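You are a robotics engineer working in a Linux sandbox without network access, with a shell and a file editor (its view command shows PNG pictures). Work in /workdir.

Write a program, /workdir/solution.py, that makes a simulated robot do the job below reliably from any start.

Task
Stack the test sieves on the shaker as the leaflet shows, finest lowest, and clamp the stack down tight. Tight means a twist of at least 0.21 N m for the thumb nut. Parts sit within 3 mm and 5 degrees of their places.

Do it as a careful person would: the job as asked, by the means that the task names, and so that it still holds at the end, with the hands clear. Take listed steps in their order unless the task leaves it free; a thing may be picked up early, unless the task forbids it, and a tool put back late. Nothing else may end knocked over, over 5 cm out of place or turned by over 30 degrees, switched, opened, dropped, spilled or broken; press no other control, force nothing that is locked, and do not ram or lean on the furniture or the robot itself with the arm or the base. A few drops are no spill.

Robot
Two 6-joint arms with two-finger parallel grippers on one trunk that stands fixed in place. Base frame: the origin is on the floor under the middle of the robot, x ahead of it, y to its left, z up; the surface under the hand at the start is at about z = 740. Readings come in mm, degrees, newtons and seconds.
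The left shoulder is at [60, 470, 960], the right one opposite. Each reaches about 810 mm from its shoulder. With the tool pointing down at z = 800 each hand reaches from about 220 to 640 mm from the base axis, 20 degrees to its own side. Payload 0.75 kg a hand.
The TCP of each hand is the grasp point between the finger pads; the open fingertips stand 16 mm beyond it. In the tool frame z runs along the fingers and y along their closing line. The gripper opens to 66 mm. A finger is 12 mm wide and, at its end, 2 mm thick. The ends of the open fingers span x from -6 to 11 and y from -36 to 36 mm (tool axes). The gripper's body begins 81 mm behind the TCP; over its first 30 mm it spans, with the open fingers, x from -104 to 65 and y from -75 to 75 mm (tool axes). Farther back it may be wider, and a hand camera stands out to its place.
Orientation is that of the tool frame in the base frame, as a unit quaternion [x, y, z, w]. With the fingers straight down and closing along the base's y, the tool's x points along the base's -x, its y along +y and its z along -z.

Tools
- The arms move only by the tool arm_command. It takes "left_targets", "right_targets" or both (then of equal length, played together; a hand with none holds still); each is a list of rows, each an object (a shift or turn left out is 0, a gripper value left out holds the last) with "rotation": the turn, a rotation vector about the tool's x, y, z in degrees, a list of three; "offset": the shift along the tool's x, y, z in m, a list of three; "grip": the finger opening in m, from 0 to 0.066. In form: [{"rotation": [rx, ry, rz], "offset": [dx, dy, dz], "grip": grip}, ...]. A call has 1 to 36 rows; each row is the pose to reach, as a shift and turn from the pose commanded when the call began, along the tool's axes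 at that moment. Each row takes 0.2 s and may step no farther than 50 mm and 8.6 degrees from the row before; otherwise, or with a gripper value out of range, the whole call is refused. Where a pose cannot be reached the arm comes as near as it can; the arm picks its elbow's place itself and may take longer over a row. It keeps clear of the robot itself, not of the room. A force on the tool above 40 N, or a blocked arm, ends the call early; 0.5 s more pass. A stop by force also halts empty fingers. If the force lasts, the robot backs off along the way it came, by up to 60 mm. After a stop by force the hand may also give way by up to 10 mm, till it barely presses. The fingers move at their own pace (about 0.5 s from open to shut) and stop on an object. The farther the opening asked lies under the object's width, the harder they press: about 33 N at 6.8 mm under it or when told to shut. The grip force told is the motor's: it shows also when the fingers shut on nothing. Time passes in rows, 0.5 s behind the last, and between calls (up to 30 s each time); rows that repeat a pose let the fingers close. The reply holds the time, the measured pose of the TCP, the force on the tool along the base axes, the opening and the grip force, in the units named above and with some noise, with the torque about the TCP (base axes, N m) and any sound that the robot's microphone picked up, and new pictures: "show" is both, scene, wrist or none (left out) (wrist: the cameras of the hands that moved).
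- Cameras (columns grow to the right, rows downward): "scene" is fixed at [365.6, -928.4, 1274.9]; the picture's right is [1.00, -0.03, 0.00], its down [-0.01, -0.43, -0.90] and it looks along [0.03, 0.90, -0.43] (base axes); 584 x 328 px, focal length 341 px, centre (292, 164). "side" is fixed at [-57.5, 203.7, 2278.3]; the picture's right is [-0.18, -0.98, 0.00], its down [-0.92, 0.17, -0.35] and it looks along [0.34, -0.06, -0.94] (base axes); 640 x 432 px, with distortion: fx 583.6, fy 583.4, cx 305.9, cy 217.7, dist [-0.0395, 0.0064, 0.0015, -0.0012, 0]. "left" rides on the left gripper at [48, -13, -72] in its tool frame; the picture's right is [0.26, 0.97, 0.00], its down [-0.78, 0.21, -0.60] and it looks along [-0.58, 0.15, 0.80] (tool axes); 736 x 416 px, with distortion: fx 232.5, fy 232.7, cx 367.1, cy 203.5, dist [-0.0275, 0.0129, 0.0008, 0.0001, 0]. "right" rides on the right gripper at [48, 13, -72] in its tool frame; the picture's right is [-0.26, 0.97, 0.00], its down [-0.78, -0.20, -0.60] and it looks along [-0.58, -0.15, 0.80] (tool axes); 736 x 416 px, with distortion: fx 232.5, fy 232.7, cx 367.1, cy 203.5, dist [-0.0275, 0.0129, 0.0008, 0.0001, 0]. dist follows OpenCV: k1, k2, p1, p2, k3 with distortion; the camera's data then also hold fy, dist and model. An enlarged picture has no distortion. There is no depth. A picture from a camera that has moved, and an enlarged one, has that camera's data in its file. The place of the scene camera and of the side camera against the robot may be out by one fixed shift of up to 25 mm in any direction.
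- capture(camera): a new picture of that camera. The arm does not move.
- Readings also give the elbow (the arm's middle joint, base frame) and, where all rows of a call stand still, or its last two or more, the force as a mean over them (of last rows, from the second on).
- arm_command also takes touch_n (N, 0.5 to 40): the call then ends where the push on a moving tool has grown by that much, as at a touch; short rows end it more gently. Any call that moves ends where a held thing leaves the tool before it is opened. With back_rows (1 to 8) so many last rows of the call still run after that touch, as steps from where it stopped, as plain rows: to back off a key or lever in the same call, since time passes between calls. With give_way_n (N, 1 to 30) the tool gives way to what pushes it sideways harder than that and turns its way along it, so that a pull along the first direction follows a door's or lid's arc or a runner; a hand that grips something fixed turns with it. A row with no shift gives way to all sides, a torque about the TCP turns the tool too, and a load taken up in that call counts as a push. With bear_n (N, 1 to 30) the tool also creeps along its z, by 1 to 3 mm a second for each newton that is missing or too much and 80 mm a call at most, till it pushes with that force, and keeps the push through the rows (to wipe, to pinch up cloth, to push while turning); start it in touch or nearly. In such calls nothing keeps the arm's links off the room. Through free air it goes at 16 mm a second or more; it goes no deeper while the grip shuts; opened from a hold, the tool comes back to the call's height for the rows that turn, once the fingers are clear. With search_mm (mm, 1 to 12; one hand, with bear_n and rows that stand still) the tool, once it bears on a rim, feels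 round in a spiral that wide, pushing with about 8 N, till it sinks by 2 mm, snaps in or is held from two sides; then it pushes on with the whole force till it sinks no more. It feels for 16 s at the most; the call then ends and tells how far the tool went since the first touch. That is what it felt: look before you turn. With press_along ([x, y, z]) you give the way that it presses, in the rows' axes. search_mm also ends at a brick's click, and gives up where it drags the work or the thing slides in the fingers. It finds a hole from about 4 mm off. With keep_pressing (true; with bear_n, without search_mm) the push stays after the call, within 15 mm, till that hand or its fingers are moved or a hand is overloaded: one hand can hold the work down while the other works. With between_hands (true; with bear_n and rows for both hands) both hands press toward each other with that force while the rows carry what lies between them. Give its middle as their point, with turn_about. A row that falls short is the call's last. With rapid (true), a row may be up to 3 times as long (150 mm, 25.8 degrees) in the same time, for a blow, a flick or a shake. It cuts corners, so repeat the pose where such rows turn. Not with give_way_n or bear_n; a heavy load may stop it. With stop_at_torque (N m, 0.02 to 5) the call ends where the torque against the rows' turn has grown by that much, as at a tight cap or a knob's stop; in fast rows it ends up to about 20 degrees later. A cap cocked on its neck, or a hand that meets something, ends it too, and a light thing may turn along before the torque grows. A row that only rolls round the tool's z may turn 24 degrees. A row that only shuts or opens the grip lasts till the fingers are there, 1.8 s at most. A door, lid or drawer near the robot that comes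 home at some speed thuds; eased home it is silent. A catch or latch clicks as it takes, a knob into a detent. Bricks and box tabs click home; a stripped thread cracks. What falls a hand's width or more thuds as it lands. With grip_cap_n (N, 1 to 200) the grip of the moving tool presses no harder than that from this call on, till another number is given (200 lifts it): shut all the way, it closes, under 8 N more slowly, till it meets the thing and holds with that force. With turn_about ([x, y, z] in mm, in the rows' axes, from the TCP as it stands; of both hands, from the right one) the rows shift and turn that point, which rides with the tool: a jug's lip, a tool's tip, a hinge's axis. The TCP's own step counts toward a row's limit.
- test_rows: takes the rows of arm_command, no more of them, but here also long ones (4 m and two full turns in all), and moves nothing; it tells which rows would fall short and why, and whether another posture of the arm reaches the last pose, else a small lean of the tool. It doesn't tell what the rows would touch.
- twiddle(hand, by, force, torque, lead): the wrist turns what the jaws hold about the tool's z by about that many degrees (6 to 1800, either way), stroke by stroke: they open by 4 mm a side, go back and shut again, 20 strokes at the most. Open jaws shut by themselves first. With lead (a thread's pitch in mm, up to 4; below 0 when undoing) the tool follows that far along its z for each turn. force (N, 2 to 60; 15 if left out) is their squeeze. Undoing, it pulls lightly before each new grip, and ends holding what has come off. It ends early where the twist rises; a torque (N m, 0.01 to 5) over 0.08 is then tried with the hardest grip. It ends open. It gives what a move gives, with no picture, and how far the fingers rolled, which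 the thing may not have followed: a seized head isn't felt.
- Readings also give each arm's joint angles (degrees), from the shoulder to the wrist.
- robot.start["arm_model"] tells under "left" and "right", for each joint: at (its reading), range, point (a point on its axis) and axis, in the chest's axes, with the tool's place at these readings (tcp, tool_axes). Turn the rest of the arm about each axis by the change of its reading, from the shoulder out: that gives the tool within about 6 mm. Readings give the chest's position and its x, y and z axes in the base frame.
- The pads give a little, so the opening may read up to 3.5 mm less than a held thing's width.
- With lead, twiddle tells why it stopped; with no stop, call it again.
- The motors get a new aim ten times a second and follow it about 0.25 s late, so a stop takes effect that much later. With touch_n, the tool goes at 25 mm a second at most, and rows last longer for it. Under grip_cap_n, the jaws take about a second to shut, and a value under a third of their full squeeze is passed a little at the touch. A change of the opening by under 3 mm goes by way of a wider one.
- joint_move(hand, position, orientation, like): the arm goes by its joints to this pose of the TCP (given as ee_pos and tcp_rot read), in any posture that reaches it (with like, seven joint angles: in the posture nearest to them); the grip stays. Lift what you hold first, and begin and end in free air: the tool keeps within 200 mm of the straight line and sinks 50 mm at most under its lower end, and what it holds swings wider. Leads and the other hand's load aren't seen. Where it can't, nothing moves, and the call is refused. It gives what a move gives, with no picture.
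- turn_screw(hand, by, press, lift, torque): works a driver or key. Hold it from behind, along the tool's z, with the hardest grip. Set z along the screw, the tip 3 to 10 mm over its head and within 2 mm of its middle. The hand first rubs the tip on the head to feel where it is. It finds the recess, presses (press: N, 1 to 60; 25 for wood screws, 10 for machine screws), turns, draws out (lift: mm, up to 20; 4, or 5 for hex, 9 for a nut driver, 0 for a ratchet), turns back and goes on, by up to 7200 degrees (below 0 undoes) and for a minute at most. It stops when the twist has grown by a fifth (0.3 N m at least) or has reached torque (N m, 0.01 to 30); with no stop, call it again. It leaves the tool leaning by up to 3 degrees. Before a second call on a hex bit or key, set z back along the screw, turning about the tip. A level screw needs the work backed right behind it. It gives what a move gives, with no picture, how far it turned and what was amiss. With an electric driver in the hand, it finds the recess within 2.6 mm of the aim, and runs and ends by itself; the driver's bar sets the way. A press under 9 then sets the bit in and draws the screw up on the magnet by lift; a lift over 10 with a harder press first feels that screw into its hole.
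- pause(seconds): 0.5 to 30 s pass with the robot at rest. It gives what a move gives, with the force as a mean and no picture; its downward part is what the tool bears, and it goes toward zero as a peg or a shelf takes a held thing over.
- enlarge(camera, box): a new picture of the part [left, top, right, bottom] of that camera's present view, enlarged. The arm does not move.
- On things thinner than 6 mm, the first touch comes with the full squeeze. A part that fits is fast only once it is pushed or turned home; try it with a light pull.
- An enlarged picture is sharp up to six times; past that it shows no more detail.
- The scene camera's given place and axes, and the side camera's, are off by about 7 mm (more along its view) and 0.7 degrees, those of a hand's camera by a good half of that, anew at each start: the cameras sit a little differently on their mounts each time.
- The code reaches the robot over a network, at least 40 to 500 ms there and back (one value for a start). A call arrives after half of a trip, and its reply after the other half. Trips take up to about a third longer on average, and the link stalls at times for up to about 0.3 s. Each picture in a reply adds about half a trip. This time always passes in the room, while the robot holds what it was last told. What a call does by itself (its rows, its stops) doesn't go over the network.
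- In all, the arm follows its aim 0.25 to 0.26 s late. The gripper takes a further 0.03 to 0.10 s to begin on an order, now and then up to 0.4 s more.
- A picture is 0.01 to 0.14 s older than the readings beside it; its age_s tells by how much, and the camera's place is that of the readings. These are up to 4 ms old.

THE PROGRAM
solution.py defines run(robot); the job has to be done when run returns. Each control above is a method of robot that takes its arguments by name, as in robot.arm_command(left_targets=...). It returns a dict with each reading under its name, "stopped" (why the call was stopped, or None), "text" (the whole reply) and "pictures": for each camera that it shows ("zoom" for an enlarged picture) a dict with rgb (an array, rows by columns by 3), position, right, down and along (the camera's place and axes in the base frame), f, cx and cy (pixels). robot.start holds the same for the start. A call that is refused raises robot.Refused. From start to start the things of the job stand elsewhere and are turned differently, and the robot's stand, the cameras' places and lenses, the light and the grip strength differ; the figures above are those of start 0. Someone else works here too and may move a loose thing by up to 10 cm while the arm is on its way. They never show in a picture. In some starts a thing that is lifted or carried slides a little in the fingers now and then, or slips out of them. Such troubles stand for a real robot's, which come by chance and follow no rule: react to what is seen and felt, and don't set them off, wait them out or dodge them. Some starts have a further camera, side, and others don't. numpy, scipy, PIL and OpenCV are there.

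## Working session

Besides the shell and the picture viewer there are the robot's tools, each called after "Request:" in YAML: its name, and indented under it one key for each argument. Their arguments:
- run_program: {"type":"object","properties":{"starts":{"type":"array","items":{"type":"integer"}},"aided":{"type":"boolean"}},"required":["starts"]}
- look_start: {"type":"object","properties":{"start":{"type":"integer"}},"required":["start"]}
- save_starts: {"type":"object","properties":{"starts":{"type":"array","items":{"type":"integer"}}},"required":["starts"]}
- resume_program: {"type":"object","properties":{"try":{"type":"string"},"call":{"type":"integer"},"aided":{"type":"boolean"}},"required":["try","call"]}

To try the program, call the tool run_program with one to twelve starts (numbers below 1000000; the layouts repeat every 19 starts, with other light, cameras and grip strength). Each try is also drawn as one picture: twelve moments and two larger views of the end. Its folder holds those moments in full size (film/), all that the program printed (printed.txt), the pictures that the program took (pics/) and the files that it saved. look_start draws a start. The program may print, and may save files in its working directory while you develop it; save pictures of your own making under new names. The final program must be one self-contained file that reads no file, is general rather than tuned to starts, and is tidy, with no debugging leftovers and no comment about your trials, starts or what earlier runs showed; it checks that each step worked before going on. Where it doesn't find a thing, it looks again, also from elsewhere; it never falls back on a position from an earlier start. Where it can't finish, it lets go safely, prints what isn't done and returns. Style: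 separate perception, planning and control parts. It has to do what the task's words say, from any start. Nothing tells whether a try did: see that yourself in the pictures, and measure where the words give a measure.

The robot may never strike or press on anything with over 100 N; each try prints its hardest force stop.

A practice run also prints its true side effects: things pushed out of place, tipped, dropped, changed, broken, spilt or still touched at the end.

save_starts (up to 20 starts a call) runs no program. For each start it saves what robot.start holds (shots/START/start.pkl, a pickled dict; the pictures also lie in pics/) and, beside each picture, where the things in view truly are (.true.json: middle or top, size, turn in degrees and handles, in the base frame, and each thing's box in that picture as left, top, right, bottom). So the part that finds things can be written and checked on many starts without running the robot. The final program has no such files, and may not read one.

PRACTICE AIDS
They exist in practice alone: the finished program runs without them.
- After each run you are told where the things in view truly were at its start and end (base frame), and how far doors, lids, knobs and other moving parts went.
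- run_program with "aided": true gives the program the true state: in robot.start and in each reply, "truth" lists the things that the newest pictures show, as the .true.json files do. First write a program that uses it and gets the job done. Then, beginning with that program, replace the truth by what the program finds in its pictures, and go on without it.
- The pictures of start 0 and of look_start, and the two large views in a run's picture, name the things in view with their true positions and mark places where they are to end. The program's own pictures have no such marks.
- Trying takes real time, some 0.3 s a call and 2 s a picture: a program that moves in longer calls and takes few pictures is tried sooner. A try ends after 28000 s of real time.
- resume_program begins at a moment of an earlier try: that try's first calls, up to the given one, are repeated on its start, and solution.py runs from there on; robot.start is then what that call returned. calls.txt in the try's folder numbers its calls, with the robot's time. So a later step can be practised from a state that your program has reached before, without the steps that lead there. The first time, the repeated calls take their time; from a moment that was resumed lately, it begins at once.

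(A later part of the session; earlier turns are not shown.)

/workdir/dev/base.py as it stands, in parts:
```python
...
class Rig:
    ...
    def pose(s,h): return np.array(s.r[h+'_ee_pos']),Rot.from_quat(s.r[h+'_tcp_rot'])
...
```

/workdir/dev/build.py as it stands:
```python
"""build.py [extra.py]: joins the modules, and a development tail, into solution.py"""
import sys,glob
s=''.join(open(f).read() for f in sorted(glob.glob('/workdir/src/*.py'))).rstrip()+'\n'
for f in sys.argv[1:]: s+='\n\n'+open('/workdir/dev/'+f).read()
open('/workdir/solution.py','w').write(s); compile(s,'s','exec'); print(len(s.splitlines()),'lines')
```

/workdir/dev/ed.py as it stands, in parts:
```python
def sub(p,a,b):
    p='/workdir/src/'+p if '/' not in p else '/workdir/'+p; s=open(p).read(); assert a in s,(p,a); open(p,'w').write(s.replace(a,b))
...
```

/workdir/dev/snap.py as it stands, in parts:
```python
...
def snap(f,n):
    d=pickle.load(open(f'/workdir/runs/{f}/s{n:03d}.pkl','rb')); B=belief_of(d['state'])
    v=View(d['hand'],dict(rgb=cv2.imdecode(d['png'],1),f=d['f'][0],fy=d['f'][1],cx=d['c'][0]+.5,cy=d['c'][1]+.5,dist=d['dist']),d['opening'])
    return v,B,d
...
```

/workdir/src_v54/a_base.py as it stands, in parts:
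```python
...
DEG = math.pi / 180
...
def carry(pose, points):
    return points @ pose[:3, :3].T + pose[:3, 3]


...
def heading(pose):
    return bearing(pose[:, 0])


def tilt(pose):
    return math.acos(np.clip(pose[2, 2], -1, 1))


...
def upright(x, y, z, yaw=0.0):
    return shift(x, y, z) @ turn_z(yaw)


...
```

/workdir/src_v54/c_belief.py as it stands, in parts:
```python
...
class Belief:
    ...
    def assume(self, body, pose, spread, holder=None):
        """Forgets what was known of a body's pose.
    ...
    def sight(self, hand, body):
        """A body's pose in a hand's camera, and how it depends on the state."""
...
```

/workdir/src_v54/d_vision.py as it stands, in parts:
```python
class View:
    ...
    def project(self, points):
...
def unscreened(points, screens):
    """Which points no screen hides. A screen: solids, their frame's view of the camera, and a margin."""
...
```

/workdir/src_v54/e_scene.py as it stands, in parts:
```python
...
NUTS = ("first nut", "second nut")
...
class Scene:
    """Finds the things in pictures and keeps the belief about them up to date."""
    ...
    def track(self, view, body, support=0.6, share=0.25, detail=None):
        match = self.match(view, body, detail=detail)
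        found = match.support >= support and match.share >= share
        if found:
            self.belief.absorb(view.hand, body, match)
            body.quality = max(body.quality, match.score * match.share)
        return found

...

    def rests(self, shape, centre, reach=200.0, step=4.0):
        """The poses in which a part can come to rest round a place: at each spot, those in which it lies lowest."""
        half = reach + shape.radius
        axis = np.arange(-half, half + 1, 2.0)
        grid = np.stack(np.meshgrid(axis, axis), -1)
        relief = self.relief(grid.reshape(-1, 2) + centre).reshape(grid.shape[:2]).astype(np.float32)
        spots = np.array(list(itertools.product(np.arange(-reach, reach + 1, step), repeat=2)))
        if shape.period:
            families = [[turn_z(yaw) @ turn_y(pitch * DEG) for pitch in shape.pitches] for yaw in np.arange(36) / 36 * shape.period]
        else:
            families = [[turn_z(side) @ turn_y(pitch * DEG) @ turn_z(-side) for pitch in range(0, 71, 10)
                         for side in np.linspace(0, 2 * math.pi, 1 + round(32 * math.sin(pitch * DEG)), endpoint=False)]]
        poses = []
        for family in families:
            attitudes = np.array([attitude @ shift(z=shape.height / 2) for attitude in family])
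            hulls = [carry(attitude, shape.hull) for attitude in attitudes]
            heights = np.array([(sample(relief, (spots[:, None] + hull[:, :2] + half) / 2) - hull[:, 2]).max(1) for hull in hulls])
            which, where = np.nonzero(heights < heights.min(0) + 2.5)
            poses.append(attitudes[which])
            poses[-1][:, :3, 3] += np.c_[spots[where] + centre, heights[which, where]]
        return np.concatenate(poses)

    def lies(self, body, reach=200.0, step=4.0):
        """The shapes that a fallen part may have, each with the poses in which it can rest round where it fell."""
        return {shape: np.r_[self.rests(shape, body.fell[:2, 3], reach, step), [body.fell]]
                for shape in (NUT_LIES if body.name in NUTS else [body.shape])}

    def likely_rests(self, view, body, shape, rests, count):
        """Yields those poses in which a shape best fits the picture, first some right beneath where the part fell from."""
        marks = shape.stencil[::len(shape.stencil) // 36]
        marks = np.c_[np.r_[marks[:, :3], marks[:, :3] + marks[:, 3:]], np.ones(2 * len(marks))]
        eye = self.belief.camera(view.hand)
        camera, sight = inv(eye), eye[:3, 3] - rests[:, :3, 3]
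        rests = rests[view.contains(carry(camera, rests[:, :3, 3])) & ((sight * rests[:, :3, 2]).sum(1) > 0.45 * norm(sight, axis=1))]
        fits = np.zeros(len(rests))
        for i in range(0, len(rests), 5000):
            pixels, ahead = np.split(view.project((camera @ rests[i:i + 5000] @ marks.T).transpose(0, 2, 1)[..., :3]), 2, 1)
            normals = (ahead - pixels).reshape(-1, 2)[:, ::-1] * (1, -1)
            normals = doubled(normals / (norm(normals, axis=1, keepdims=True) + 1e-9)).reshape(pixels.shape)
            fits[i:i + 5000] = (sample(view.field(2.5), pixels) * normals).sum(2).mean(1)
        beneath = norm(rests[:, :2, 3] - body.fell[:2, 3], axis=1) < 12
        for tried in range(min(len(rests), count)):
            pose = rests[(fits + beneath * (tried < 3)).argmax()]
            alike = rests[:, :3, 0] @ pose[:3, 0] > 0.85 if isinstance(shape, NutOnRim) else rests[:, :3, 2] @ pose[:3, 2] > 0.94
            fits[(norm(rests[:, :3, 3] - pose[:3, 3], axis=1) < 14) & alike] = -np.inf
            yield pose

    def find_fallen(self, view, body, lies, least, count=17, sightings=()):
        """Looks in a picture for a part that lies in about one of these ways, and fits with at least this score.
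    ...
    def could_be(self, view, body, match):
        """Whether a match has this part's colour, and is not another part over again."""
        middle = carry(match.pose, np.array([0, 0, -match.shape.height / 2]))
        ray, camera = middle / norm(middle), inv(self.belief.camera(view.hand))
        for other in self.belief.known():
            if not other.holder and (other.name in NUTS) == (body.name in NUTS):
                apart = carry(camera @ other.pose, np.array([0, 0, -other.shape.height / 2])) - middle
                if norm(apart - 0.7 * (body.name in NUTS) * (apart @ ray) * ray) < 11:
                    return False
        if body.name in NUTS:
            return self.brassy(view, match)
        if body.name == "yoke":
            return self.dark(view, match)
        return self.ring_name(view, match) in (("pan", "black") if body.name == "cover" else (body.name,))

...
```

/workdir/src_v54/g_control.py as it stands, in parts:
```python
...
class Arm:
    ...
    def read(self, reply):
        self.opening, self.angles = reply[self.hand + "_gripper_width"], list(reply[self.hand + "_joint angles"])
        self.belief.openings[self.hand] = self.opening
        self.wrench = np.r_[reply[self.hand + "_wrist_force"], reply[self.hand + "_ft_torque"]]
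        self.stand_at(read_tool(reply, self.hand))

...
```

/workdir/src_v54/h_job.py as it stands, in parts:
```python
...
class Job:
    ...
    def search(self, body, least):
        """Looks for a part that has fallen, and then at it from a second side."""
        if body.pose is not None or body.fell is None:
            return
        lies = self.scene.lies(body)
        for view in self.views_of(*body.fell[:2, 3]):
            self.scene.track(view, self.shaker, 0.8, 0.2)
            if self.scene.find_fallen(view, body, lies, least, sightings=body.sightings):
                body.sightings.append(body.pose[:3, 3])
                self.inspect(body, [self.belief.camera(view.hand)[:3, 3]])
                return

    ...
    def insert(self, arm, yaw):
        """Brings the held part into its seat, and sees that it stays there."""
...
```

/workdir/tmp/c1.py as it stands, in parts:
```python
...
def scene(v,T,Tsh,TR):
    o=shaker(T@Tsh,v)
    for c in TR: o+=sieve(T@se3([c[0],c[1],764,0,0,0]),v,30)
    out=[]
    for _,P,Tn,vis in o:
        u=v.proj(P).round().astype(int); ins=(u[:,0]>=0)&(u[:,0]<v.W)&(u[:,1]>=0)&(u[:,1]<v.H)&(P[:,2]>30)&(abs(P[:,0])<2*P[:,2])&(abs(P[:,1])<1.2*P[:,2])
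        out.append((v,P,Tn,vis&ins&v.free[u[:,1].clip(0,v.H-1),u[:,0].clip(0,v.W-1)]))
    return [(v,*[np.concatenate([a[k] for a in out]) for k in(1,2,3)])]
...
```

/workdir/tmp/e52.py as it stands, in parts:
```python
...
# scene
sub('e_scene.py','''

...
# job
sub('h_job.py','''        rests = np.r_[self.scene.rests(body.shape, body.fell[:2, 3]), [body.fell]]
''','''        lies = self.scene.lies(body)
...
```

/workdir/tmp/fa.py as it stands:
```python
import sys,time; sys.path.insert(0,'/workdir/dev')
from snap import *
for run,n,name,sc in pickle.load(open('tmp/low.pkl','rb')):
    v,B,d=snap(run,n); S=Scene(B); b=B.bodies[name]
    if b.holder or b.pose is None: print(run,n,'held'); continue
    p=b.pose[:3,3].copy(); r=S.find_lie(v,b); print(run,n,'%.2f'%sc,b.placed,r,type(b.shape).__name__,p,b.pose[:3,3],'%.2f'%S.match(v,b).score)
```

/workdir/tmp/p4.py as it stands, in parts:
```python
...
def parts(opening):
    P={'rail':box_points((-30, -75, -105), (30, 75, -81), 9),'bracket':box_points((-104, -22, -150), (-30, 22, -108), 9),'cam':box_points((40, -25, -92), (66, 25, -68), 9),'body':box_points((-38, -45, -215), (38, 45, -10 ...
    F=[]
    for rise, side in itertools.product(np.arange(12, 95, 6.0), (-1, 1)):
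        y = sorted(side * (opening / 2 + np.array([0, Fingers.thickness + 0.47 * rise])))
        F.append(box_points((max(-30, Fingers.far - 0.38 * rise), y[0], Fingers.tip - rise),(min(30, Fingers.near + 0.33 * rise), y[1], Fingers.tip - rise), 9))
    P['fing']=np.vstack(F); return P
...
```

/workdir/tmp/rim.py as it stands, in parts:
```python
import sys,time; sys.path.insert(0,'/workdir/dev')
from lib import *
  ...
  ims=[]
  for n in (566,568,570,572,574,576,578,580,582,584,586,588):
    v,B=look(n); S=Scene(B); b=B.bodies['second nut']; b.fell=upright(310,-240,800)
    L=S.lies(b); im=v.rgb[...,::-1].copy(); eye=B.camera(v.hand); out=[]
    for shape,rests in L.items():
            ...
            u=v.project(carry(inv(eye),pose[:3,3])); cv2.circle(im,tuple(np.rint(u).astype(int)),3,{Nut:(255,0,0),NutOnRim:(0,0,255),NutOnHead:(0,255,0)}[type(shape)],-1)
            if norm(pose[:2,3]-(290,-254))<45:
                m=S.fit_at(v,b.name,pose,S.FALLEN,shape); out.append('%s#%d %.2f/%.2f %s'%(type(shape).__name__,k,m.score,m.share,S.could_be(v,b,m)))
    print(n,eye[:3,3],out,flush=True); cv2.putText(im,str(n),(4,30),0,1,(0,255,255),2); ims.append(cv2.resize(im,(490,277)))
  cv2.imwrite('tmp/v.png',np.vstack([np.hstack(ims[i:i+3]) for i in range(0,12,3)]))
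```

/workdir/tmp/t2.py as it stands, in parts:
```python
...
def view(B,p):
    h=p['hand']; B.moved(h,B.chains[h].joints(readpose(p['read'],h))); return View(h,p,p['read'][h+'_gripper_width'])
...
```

```bash
cd /workdir; sed -i 's/(566,568,570,572,574,576,578,580,582,584,586,588)/(615,618,620,622,624,626,628,631,633,635,637,639)/; s/upright(310,-240,800)/upright(320,-160,830)/' tmp/rim.py; timeout 280 python tmp/rim.py
```

```text
615 [ 280.1 -105.5 1129.7] ['Nut#6 0.44/1.00 True', 'Nut#7 0.45/1.00 True', 'Nut#9 0.38/1.00 True', 'Nut#10 0.36/1.00 True', 'Nut#11 0.31/1.00 True', 'NutOnRim#13 0.42/1.00 False', 'NutOnRim#14 0.57/0.39 False', 'NutOnHead#4 0.39/1.00 True']
618 [ 343.2 -109.1 1110.3] []
620 [ 276.7 -285.1 1130.6] ['Nut#7 0.37/1.00 True', 'Nut#8 0.41/1.00 True', 'Nut#9 0.33/1.00 True', 'NutOnHead#4 0.43/1.00 True']
622 [ 372.9 -289.8 1112.4] []
624 [ 269.9  -75.  1112.8] ['Nut#3 0.44/1.00 True', 'Nut#4 0.42/1.00 True', 'Nut#5 0.33/1.00 True', 'Nut#6 0.35/1.00 True', 'Nut#7 0.32/1.00 True', 'NutOnHead#3 0.40/1.00 True']
626 [ 337.1  -73.1 1088.9] []
628 [ 272.6 -258.4 1112.8] []
631 [ 366.9 -252.9 1094. ] []
633 [ 275.4 -135.5 1120.3] []
635 [ 344.4 -142.7 1101.5] []
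637 [ 276.1 -316.3 1124.8] ['Nut#6 0.45/0.89 True', 'Nut#7 0.40/0.81 True', 'Nut#8 0.39/0.78 True', 'NutOnHead#4 0.51/0.75 True']
639 [ 372.1 -323.2 1103.3] []
```

View /workdir/tmp/v.png

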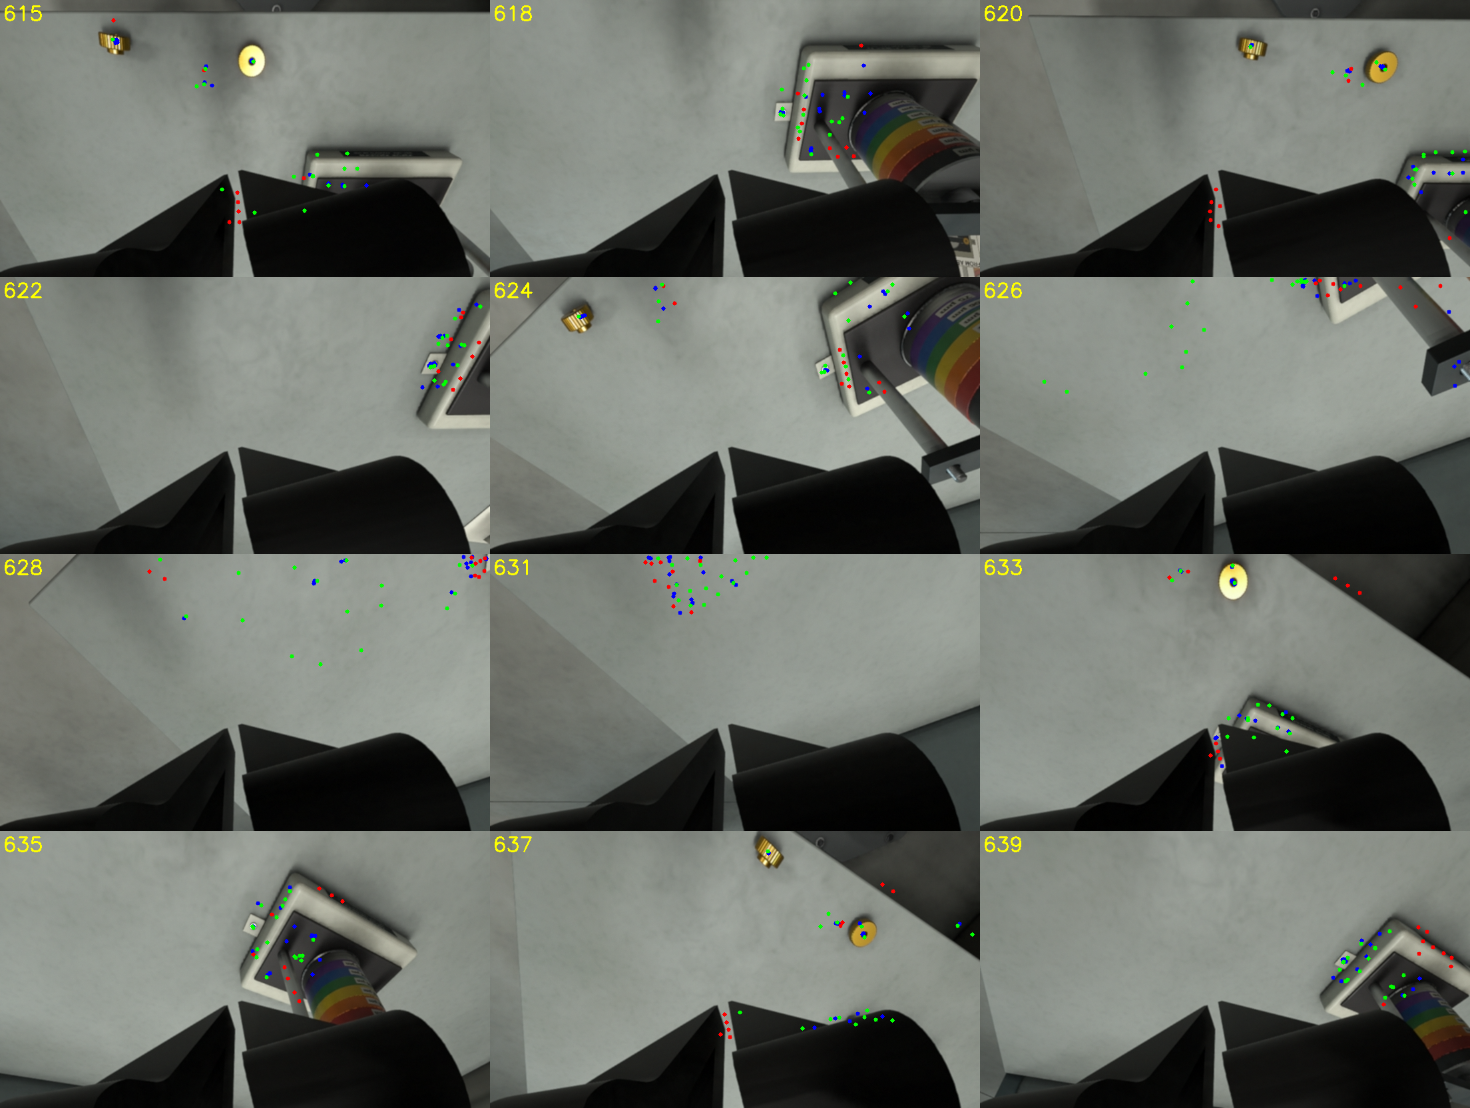

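```bash
cd /workdir; grep -n "def unscreened" -A12 src/*.py; python - <<'E'
import sys; sys.path.insert(0,'/workdir/dev')
from ed import *
sub('e_scene.py','''    def likely_rests(self, view, body, shape, rests, count):''','''    def yellowness(self, view, points):
        """How much yellower than the table a picture is at these points, from 0 to 1, apart from known parts."""
        colours = np.log(cv2.blur(view.rgb, (9, 9)) + 10.0)
        yellow = colours[..., :2].min(2) - colours[..., 2]
        columns, rows = np.clip(view.project(points), 0, view.size - 1).astype(int).T
        found = np.clip((yellow[rows, columns] - np.median(yellow) - 0.1) / 0.3, 0, 1)
        known = [(other.shape.solids, inv(self.belief.sight(view.hand, other)[0]), 4.0)
                 for other in self.belief.known() if other.name in NUTS + ("green", "yellow", "orange")]
        found[found > 0] *= unscreened(2 * points[found > 0], known)
        return found

    def likely_rests(self, view, body, shape, rests, count):''')
sub('e_scene.py','''        beneath = norm(rests''','''        if body.name in NUTS:
            fits += 0.5 * self.yellowness(view, carry(camera, rests[:, :3, 3] - shape.height / 2 * rests[:, :3, 2]))
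        beneath = norm(rests''')
s=open('tmp/rim.py').read()
s=s.replace("(615,618,620,622,624,626,628,631,633,635,637,639)","(615,620,624,637,652,656)").replace("range(0,12,3)","range(0,6,3)")
s=s.replace("    L=S.lies(b)","    o=B.bodies['first nut']; B.assume(o,upright(306,-98,758),S.ON_TABLE); S.track(v,o); L=S.lies(b)")
s=s.replace("if norm(pose[:2,3]-(290,-254))<45:","if norm(pose[:2,3]-(290,-254))<45 and isinstance(shape,NutOnRim):").replace("'%s#%d %.2f/%.2f %s'%(type(shape).__name__,k,","'h%d#%d %.2f/%.2f %s'%(heading(pose)/DEG,k,")
s=s.replace("    print(n,eye[:3,3],out,flush=True)","    t=time.time(); r=S.find_fallen(v,b,L,.53); print(n,out,'\\n   FOUND',r and (type(b.shape).__name__,b.pose[:3,3],heading(b.pose)/DEG,b.quality),'%.1fs'%(time.time()-t),flush=True)")
open('tmp/rim.py','w').write(s)
E
timeout 280 python tmp/rim.py
```

```text
src/d_vision.py:150:def unscreened(points, screens):
src/d_vision.py-151-    """Which points no screen hides. A screen: solids, their frame's view of the camera, and a margin."""
src/d_vision.py-152-    free = np.ones(len(points), bool)
src/d_vision.py-153-    for solids, camera, margin in screens:
src/d_vision.py-154-        local = carry(camera, points)
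src/d_vision.py-155-        for solid in solids:
src/d_vision.py-156-            free &= ~hidden_by(solid, local, camera[:3, 3], margin)
src/d_vision.py-157-    return free
src/d_vision.py-158-
src/d_vision.py-159-
615 ['h-100#3 0.44/1.00 True', 'h80#4 0.44/1.00 True', 'h-59#5 0.30/1.00 True', 'h119#6 0.36/1.00 True', 'h-140#7 0.39/1.00 True', 'h40#8 0.40/1.00 True', 'h-10#9 0.56/1.00 True', 'h169#10 0.70/1.00 True', 'h169#11 0.59/1.00 True', 'h-10#12 0.53/1.00 True', 'h-120#13 0.39/1.00 True', 'h59#14 0.38/1.00 True', 'h-50#15 0.29/1.00 True', 'h130#16 0.30/1.00 True'] 
   FOUND ('NutOnRim', array([ 280.58, -259.92,  770.38]), 167.0999702811997, np.float64(0.7004433802648345)) 7.0s
620 ['h169#3 0.73/1.00 True', 'h-10#4 0.44/1.00 True', 'h100#5 0.36/1.00 True', 'h-80#6 0.33/1.00 True', 'h-69#7 0.42/1.00 True', 'h110#8 0.35/1.00 True', 'h59#9 0.39/1.00 True', 'h-120#10 0.40/1.00 True', 'h110#11 0.40/1.00 True', 'h-69#12 0.42/1.00 True', 'h150#13 0.57/1.00 True', 'h-30#14 0.40/1.00 True', 'h-140#15 0.35/1.00 True', 'h40#16 0.26/1.00 True'] 
   FOUND ('NutOnRim', array([ 288.79, -259.89,  769.58]), 168.275358686108, np.float64(0.7336146066911083)) 6.6s
624 ['h-100#3 0.42/1.00 True', 'h80#4 0.39/1.00 True', 'h169#5 0.60/1.00 True', 'h-10#6 0.53/1.00 True', 'h119#7 0.38/1.00 True', 'h-59#8 0.36/1.00 True', 'h-140#9 0.40/1.00 True', 'h40#10 0.39/1.00 True', 'h-90#11 0.43/1.00 True', 'h90#12 0.36/1.00 True', 'h-140#13 0.41/1.00 True', 'h40#14 0.36/1.00 True', 'h-59#15 0.35/1.00 True', 'h119#16 0.37/1.00 True'] 
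   FOUND ('NutOnRim', array([ 284.26, -253.03,  767.82]), 169.30574201679218, np.float64(0.6010328975862561)) 6.9s
637 ['h-10#3 0.34/1.00 True', 'h169#4 0.53/0.98 True', 'h-69#5 0.42/0.80 True', 'h110#6 0.48/0.81 True', 'h-69#7 0.42/0.80 True', 'h110#8 0.54/0.57 True', 'h160#9 0.72/1.00 True', 'h-20#10 0.59/1.00 True', 'h59#11 0.40/1.00 True', 'h-120#12 0.46/0.93 True', 'h110#13 0.51/0.78 True', 'h-69#14 0.38/0.79 True', 'h70#15 0.39/1.00 True', 'h-110#16 0.45/0.93 True'] 
   FOUND ('NutOnRim', array([ 290.69, -254.01,  767.36]), 167.3880140321207, np.float64(0.7152317726604495)) 7.1s
652 ['h169#3 0.52/1.00 True', 'h-10#4 0.41/1.00 True', 'h70#5 0.41/1.00 True', 'h-110#6 0.44/1.00 True', 'h-69#7 0.43/1.00 True', 'h110#8 0.44/1.00 True', 'h110#9 0.41/1.00 True', 'h-69#10 0.36/1.00 True', 'h110#11 0.39/1.00 True', 'h-69#12 0.41/1.00 True', 'h-110#13 0.43/1.00 True', 'h70#14 0.37/1.00 False', 'h29#15 0.33/1.00 True', 'h-150#16 0.19/1.00 True'] 
   FOUND False 7.1s
656 ['h-100#3 0.46/1.00 True', 'h80#4 0.44/1.00 True', 'h-59#5 0.33/1.00 True', 'h119#6 0.37/1.00 True', 'h-140#7 0.41/1.00 True', 'h40#8 0.37/1.00 True', 'h-20#9 0.51/1.00 True', 'h160#10 0.66/1.00 True', 'h-100#11 0.46/1.00 True', 'h80#12 0.44/1.00 True', 'h169#13 0.62/1.00 True', 'h-10#14 0.51/1.00 True', 'h-100#15 0.46/1.00 True', 'h80#16 0.42/1.00 True'] 
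   FOUND ('NutOnRim', array([ 279.85, -259.73,  769.79]), 168.13256820636198, np.float64(0.6589470786176499)) 7.0s
```

```bash
cd /workdir; python - <<'E'
import sys; sys.path.insert(0,'/workdir/dev')
from ed import *
sub('h_job.py','''        """Looks for a part that has fallen, and then at it from a second side."""''','''        """Looks for a part that has fallen, and then at it from a second side. A nut may have rolled far."""''')
sub('h_job.py','''        lies = self.scene.lies(body)
''','''        wider = 1 + (body.name in NUTS) * min(max(body.searches - 1, 0), 2) / 2
        lies = self.scene.lies(body, 200 * wider, 4 * wider)
''')
sub('e_scene.py',"def lies(self, body, reach=200.0, step=4.0):","def lies(self, body, reach, step):")
sub('e_scene.py',"def rests(self, shape, centre, reach=200.0, step=4.0):","def rests(self, shape, centre, reach, step):")
s=open('tmp/rim.py').read()
open('tmp/rim.py','w').write(s.replace("L=S.lies(b)","b.fell=upright(400,80,850); L=S.lies(b,400.,8.)").replace("print(n,out,'\\n   FOUND'","print(n,'FOUND'").replace("if norm(pose[:2,3]-(290,-254))<45 and","if False and"))
E
grep -n "\.rests(\|\.lies(" src/*.py; (timeout 200 python tmp/rim.py > tmp/a.txt 2>&1 &  (timeout 200 python tmp/lie.py; timeout 100 python tmp/fa.py) > tmp/b.txt 2>&1; wait); cat tmp/a.txt; cut -c1-110 tmp/b.txt
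cat > tmp/fn.py <<'E'
import sys,re,glob,time; sys.path.insert(0,'/workdir/dev')
from snap import *
cases=[]
for f in sorted(glob.glob('runs/0[45]*/log.txt')):
    n=None
    for l in open(f):
        m=re.search(r'look (\d+) ',l)
        if m: n=int(m[1])
        m=re.search(r'FALLEN (\w+ nut).*?\[([^\]]*)\] tilt (\d+) 0.63',l)
        if m: cases.append((f.split('/')[1],n,m[1],m[2],m[3]))
print(len(cases))
for run,n,name,was,t in cases[-20:][int(sys.argv[1])::2]:
    try: v,B,d=snap(run,n)
    except Exception as e: continue
    S=Scene(B); b=B.bodies[name]
    if b.fell is None: continue
    b.pose=None; S.track(v,B.bodies['shaker'],.8,.2); r=S.find_fallen(v,b,S.lies(b,200.,4.),.63)
    print(run,n,'was',was,t,'now',r and (type(b.shape).__name__,carry(b.pose,np.array([0,0,-b.shape.height/2])),round(tilt(b.pose)/DEG),round(float(b.quality),2)),flush=True)
E
(timeout 100 python tmp/fn.py 0 > tmp/a.txt 2>&1 & timeout 100 python tmp/fn.py 1 > tmp/b.txt 2>&1; wait); cat tmp/a.txt tmp/b.txt | cut -c1-170
```

```text
src/e_scene.py:264:        return {shape: np.r_[self.rests(shape, body.fell[:2, 3], reach, step), [body.fell]]
src/e_scene.py:321:            if self.find_fallen(view, nut, self.lies(nut, 14, 2), max(score + 0.08, 0.56), 8):
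src/f_plan.py:251:            onward = self.lies(body, varied(endings), seat, spot)
src/f_plan.py:252:            for lie, move in self.lies(body, picks if onward else [], body.pose, spot).items():
src/f_plan.py:283:                 for move in self.lies(body, picks, body.pose, spot).values()]
src/h_job.py:76:        lies = self.scene.lies(body, 200 * wider, 4 * wider)
615 FOUND ('NutOnRim', array([ 279.32, -266.45,  767.42]), 168.7958947202472, np.float64(0.6858960765117349)) 5.9s
620 FOUND ('NutOnRim', array([ 288.62, -261.67,  769.8 ]), 168.2519628961023, np.float64(0.7358287342533902)) 5.2s
624 FOUND ('NutOnRim', array([561.05,  66.34, 813.4 ]), 117.29079246118296, np.float64(0.4397649108495964)) 5.9s
637 FOUND ('NutOnRim', array([ 289.77, -253.96,  769.09]), 170.5539820745804, np.float64(0.708937334730267)) 5.9s
652 FOUND False 5.0s
656 FOUND ('NutOnRim', array([ 281.18, -261.23,  768.81]), 168.951838220076, np.float64(0.6098233772387124)) 5.8s
051_start2011 151 was 0.74 False Nut now 0.74 sup 0.98 [337.55  13.74 757.97] tilt 0 head 0 0.0s
051_start2011 156 was 0.55 True NutOnHead now 0.79 sup 0.98 [295.39   6.27 756.61] tilt 1 head 0 3.7s
051_start2011 157 was 0.56 True NutOnHead now 0.72 sup 0.97 [294.56   6.84 756.72] tilt 1 head 0 3.5s
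051_start2011 158 was 0.45 True NutOnHead now 0.60 sup 0.84 [295.78   6.92 757.46] tilt 0 head -0 4.2s
051_start2011 162 was 0.50 True NutOnHead now 0.65 sup 0.90 [308.63  10.01 757.67] tilt 0 head 0 3.9s
051_start2007 178 was 0.47 True NutOnHead now 0.92 sup 1.00 [ 526.54 -125.72  756.26] tilt 0 head 0 3.1s
051_start2007 179 was 0.47 True NutOnHead now 0.91 sup 1.00 [ 525.84 -126.84  756.37] tilt 0 head 0 3.5s
051_start2007 183 was 0.53 True NutOnHead now 0.89 sup 1.00 [ 522.23 -137.61  756.19] tilt 0 head 0 3.1s
051_start2007 184 was 0.44 True NutOnHead now 0.64 sup 0.96 [ 523.44 -136.36  757.8 ] tilt 1 head 0 3.6s
051_start2007 189 was 0.50 True NutOnHead now 0.83 sup 0.99 [304.03 -52.16 755.72] tilt 0 head -15 3.3s
051_start2007 190 was 0.46 True NutOnHead now 0.79 sup 1.00 [303.72 -52.47 756.38] tilt 0 head -15 3.4s
051_start2007 196 was 0.59 True NutOnHead now 0.86 sup 0.99 [304.98 -51.53 756.32] tilt 0 head -0 3.4s
051_start2009 153 was 0.29 True NutOnRim now 0.75 sup 0.98 [414.42  62.25 771.79] tilt 5 head -84 3.3s
044_start14 159 0.56 False True Nut [442.1  344.28 758.06] [443.59 342.29 752.68] 0.72
044_start14 160 0.67 False False Nut [442.18 344.28 758.06] [442.18 344.28 758.06] 0.67
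044_start14 165 0.64 False False Nut [447.16 344.96 756.85] [447.16 344.96 756.85] 0.64
044_start14 166 0.66 False False Nut [446.84 345.18 756.9 ] [446.84 345.18 756.9 ] 0.66
044_start36 172 0.65 False False Nut [432.04 165.3  758.01] [432.04 165.3  758.01] 0.65
044_start36 173 0.62 False False Nut [431.96 165.35 758.01] [431.96 165.35 758.01] 0.62
046_start129 132 0.67 False False Nut [527.28 291.41 758.01] [527.28 291.41 758.01] 0.67
046_start130 130 0.66 False False Nut [330.84  73.27 757.95] [330.84  73.27 757.95] 0.66
047_start126 108 0.67 False False Nut [ 571.07 -136.06  757.98] [ 571.07 -136.06  757.98] 0.67
21
044_start12 118 was  424.08 -189.58  744.86 11 now ('Nut', array([ 422.26, -189.07,  742.44]), 5, 0.87)
049_start124 155 was 474.77 173.13 768.13 19 now False
049_start124 189 was 593.49  64.83 985.8  1 now ('Nut', array([589.88,  67.81, 988.26]), 0, 0.78)
049_start124 205 was 593.21  64.6  985.7  1 now ('Nut', array([590.69,  67.17, 987.71]), 0, 0.78)
049_start124 225 was 592.28  64.42 985.71 1 now ('Nut', array([589.01,  67.95, 988.04]), 1, 0.78)
051_start2007 141 was  527.64 -115.1   751.02 21 now ('NutOnHead', array([ 532.22, -116.28,  747.6 ]), 1, 0.8)
051_start2007 203 was 304.4  -52.04 748.92 18 now ('NutOnHead', array([301.85, -52.25, 745.89]), 2, 0.86)
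051_start2007 228 was 485.75 111.07 977.39 0 now ('NutOnHead', array([487.53, 109.31, 979.32]), 0, 0.75)
051_start2011 155 was 293.78   5.04 746.98 6 now ('NutOnHead', array([293.21,   6.  , 746.99]), 0, 0.8)
21
044_start14 163 was 447.54 347.13 745.84 10 now ('Nut', array([448.54, 347.84, 742.02]), 7, 0.84)
049_start124 179 was 593.87  63.94 985.62 1 now ('Nut', array([590.18,  66.41, 988.08]), 1, 0.77)
049_start124 195 was 594.22  64.58 985.29 1 now ('Nut', array([592.95,  65.8 , 985.93]), 1, 0.78)
049_start124 215 was 593.02  64.3  985.61 1 now ('Nut', array([589.12,  68.19, 988.21]), 0, 0.78)
049_start128 175 was 422.3   70.75 748.1  16 now ('Nut', array([422.04,  69.98, 744.63]), 11, 0.7)
051_start2007 195 was 302.5  -53.19 750.6  18 now ('NutOnHead', array([305.14, -50.62, 745.24]), 2, 0.86)
051_start2007 206 was 300.61 -50.65 747.36 12 now ('NutOnHead', array([301.91, -51.74, 745.85]), 2, 0.86)
051_start2009 152 was 417.48  64.02 753.05 31 now ('NutOnRim', array([416.52,  68.6 , 751.28]), 1, 0.74)
051_start2011 174 was 493.93 -36.31 977.03 0 now ('NutOnHead', array([495.87, -34.28, 978.99]), 0, 0.6)
051_start2011 268 was 493.01 -36.4  977.75 1 now ('NutOnHead', array([495.38, -34.65, 978.84]), 1, 0.6)
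```

```bash
cd /workdir; python dev/build.py; rm -rf src_v55; cp -r src src_v55; cp solution.py tmp/solution_v55.py; diff tmp/solution_v54.py solution.py; python -c "
import runpy; d=runpy.run_path('solution.py'); print('ok')"
```

```text
2529 lines
1020c1020
<     def rests(self, shape, centre, reach=200.0, step=4.0):
---
>     def rests(self, shape, centre, reach, step):
1042c1042
<     def lies(self, body, reach=200.0, step=4.0):
---
>     def lies(self, body, reach, step):
1046a1047,1057
>     def yellowness(self, view, points):
>         """How much yellower than the table a picture is at these points, from 0 to 1, apart from known parts."""
>         colours = np.log(cv2.blur(view.rgb, (9, 9)) + 10.0)
>         yellow = colours[..., :2].min(2) - colours[..., 2]
>         columns, rows = np.clip(view.project(points), 0, view.size - 1).astype(int).T
>         found = np.clip((yellow[rows, columns] - np.median(yellow) - 0.1) / 0.3, 0, 1)
>         known = [(other.shape.solids, inv(self.belief.sight(view.hand, other)[0]), 4.0)
>                  for other in self.belief.known() if other.name in NUTS + ("green", "yellow", "orange")]
>         found[found > 0] *= unscreened(2 * points[found > 0], known)
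>         return found
> 
1059a1071,1072
>         if body.name in NUTS:
>             fits += 0.5 * self.yellowness(view, carry(camera, rests[:, :3, 3] - shape.height / 2 * rests[:, :3, 2]))
1921c1934
<         """Looks for a part that has fallen, and then at it from a second side."""
---
>         """Looks for a part that has fallen, and then at it from a second side. A nut may have rolled far."""
1924c1937,1938
<         lies = self.scene.lies(body)
---
>         wider = 1 + (body.name in NUTS) * min(max(body.searches - 1, 0), 2) / 2
>         lies = self.scene.lies(body, 200 * wider, 4 * wider)
ok
```

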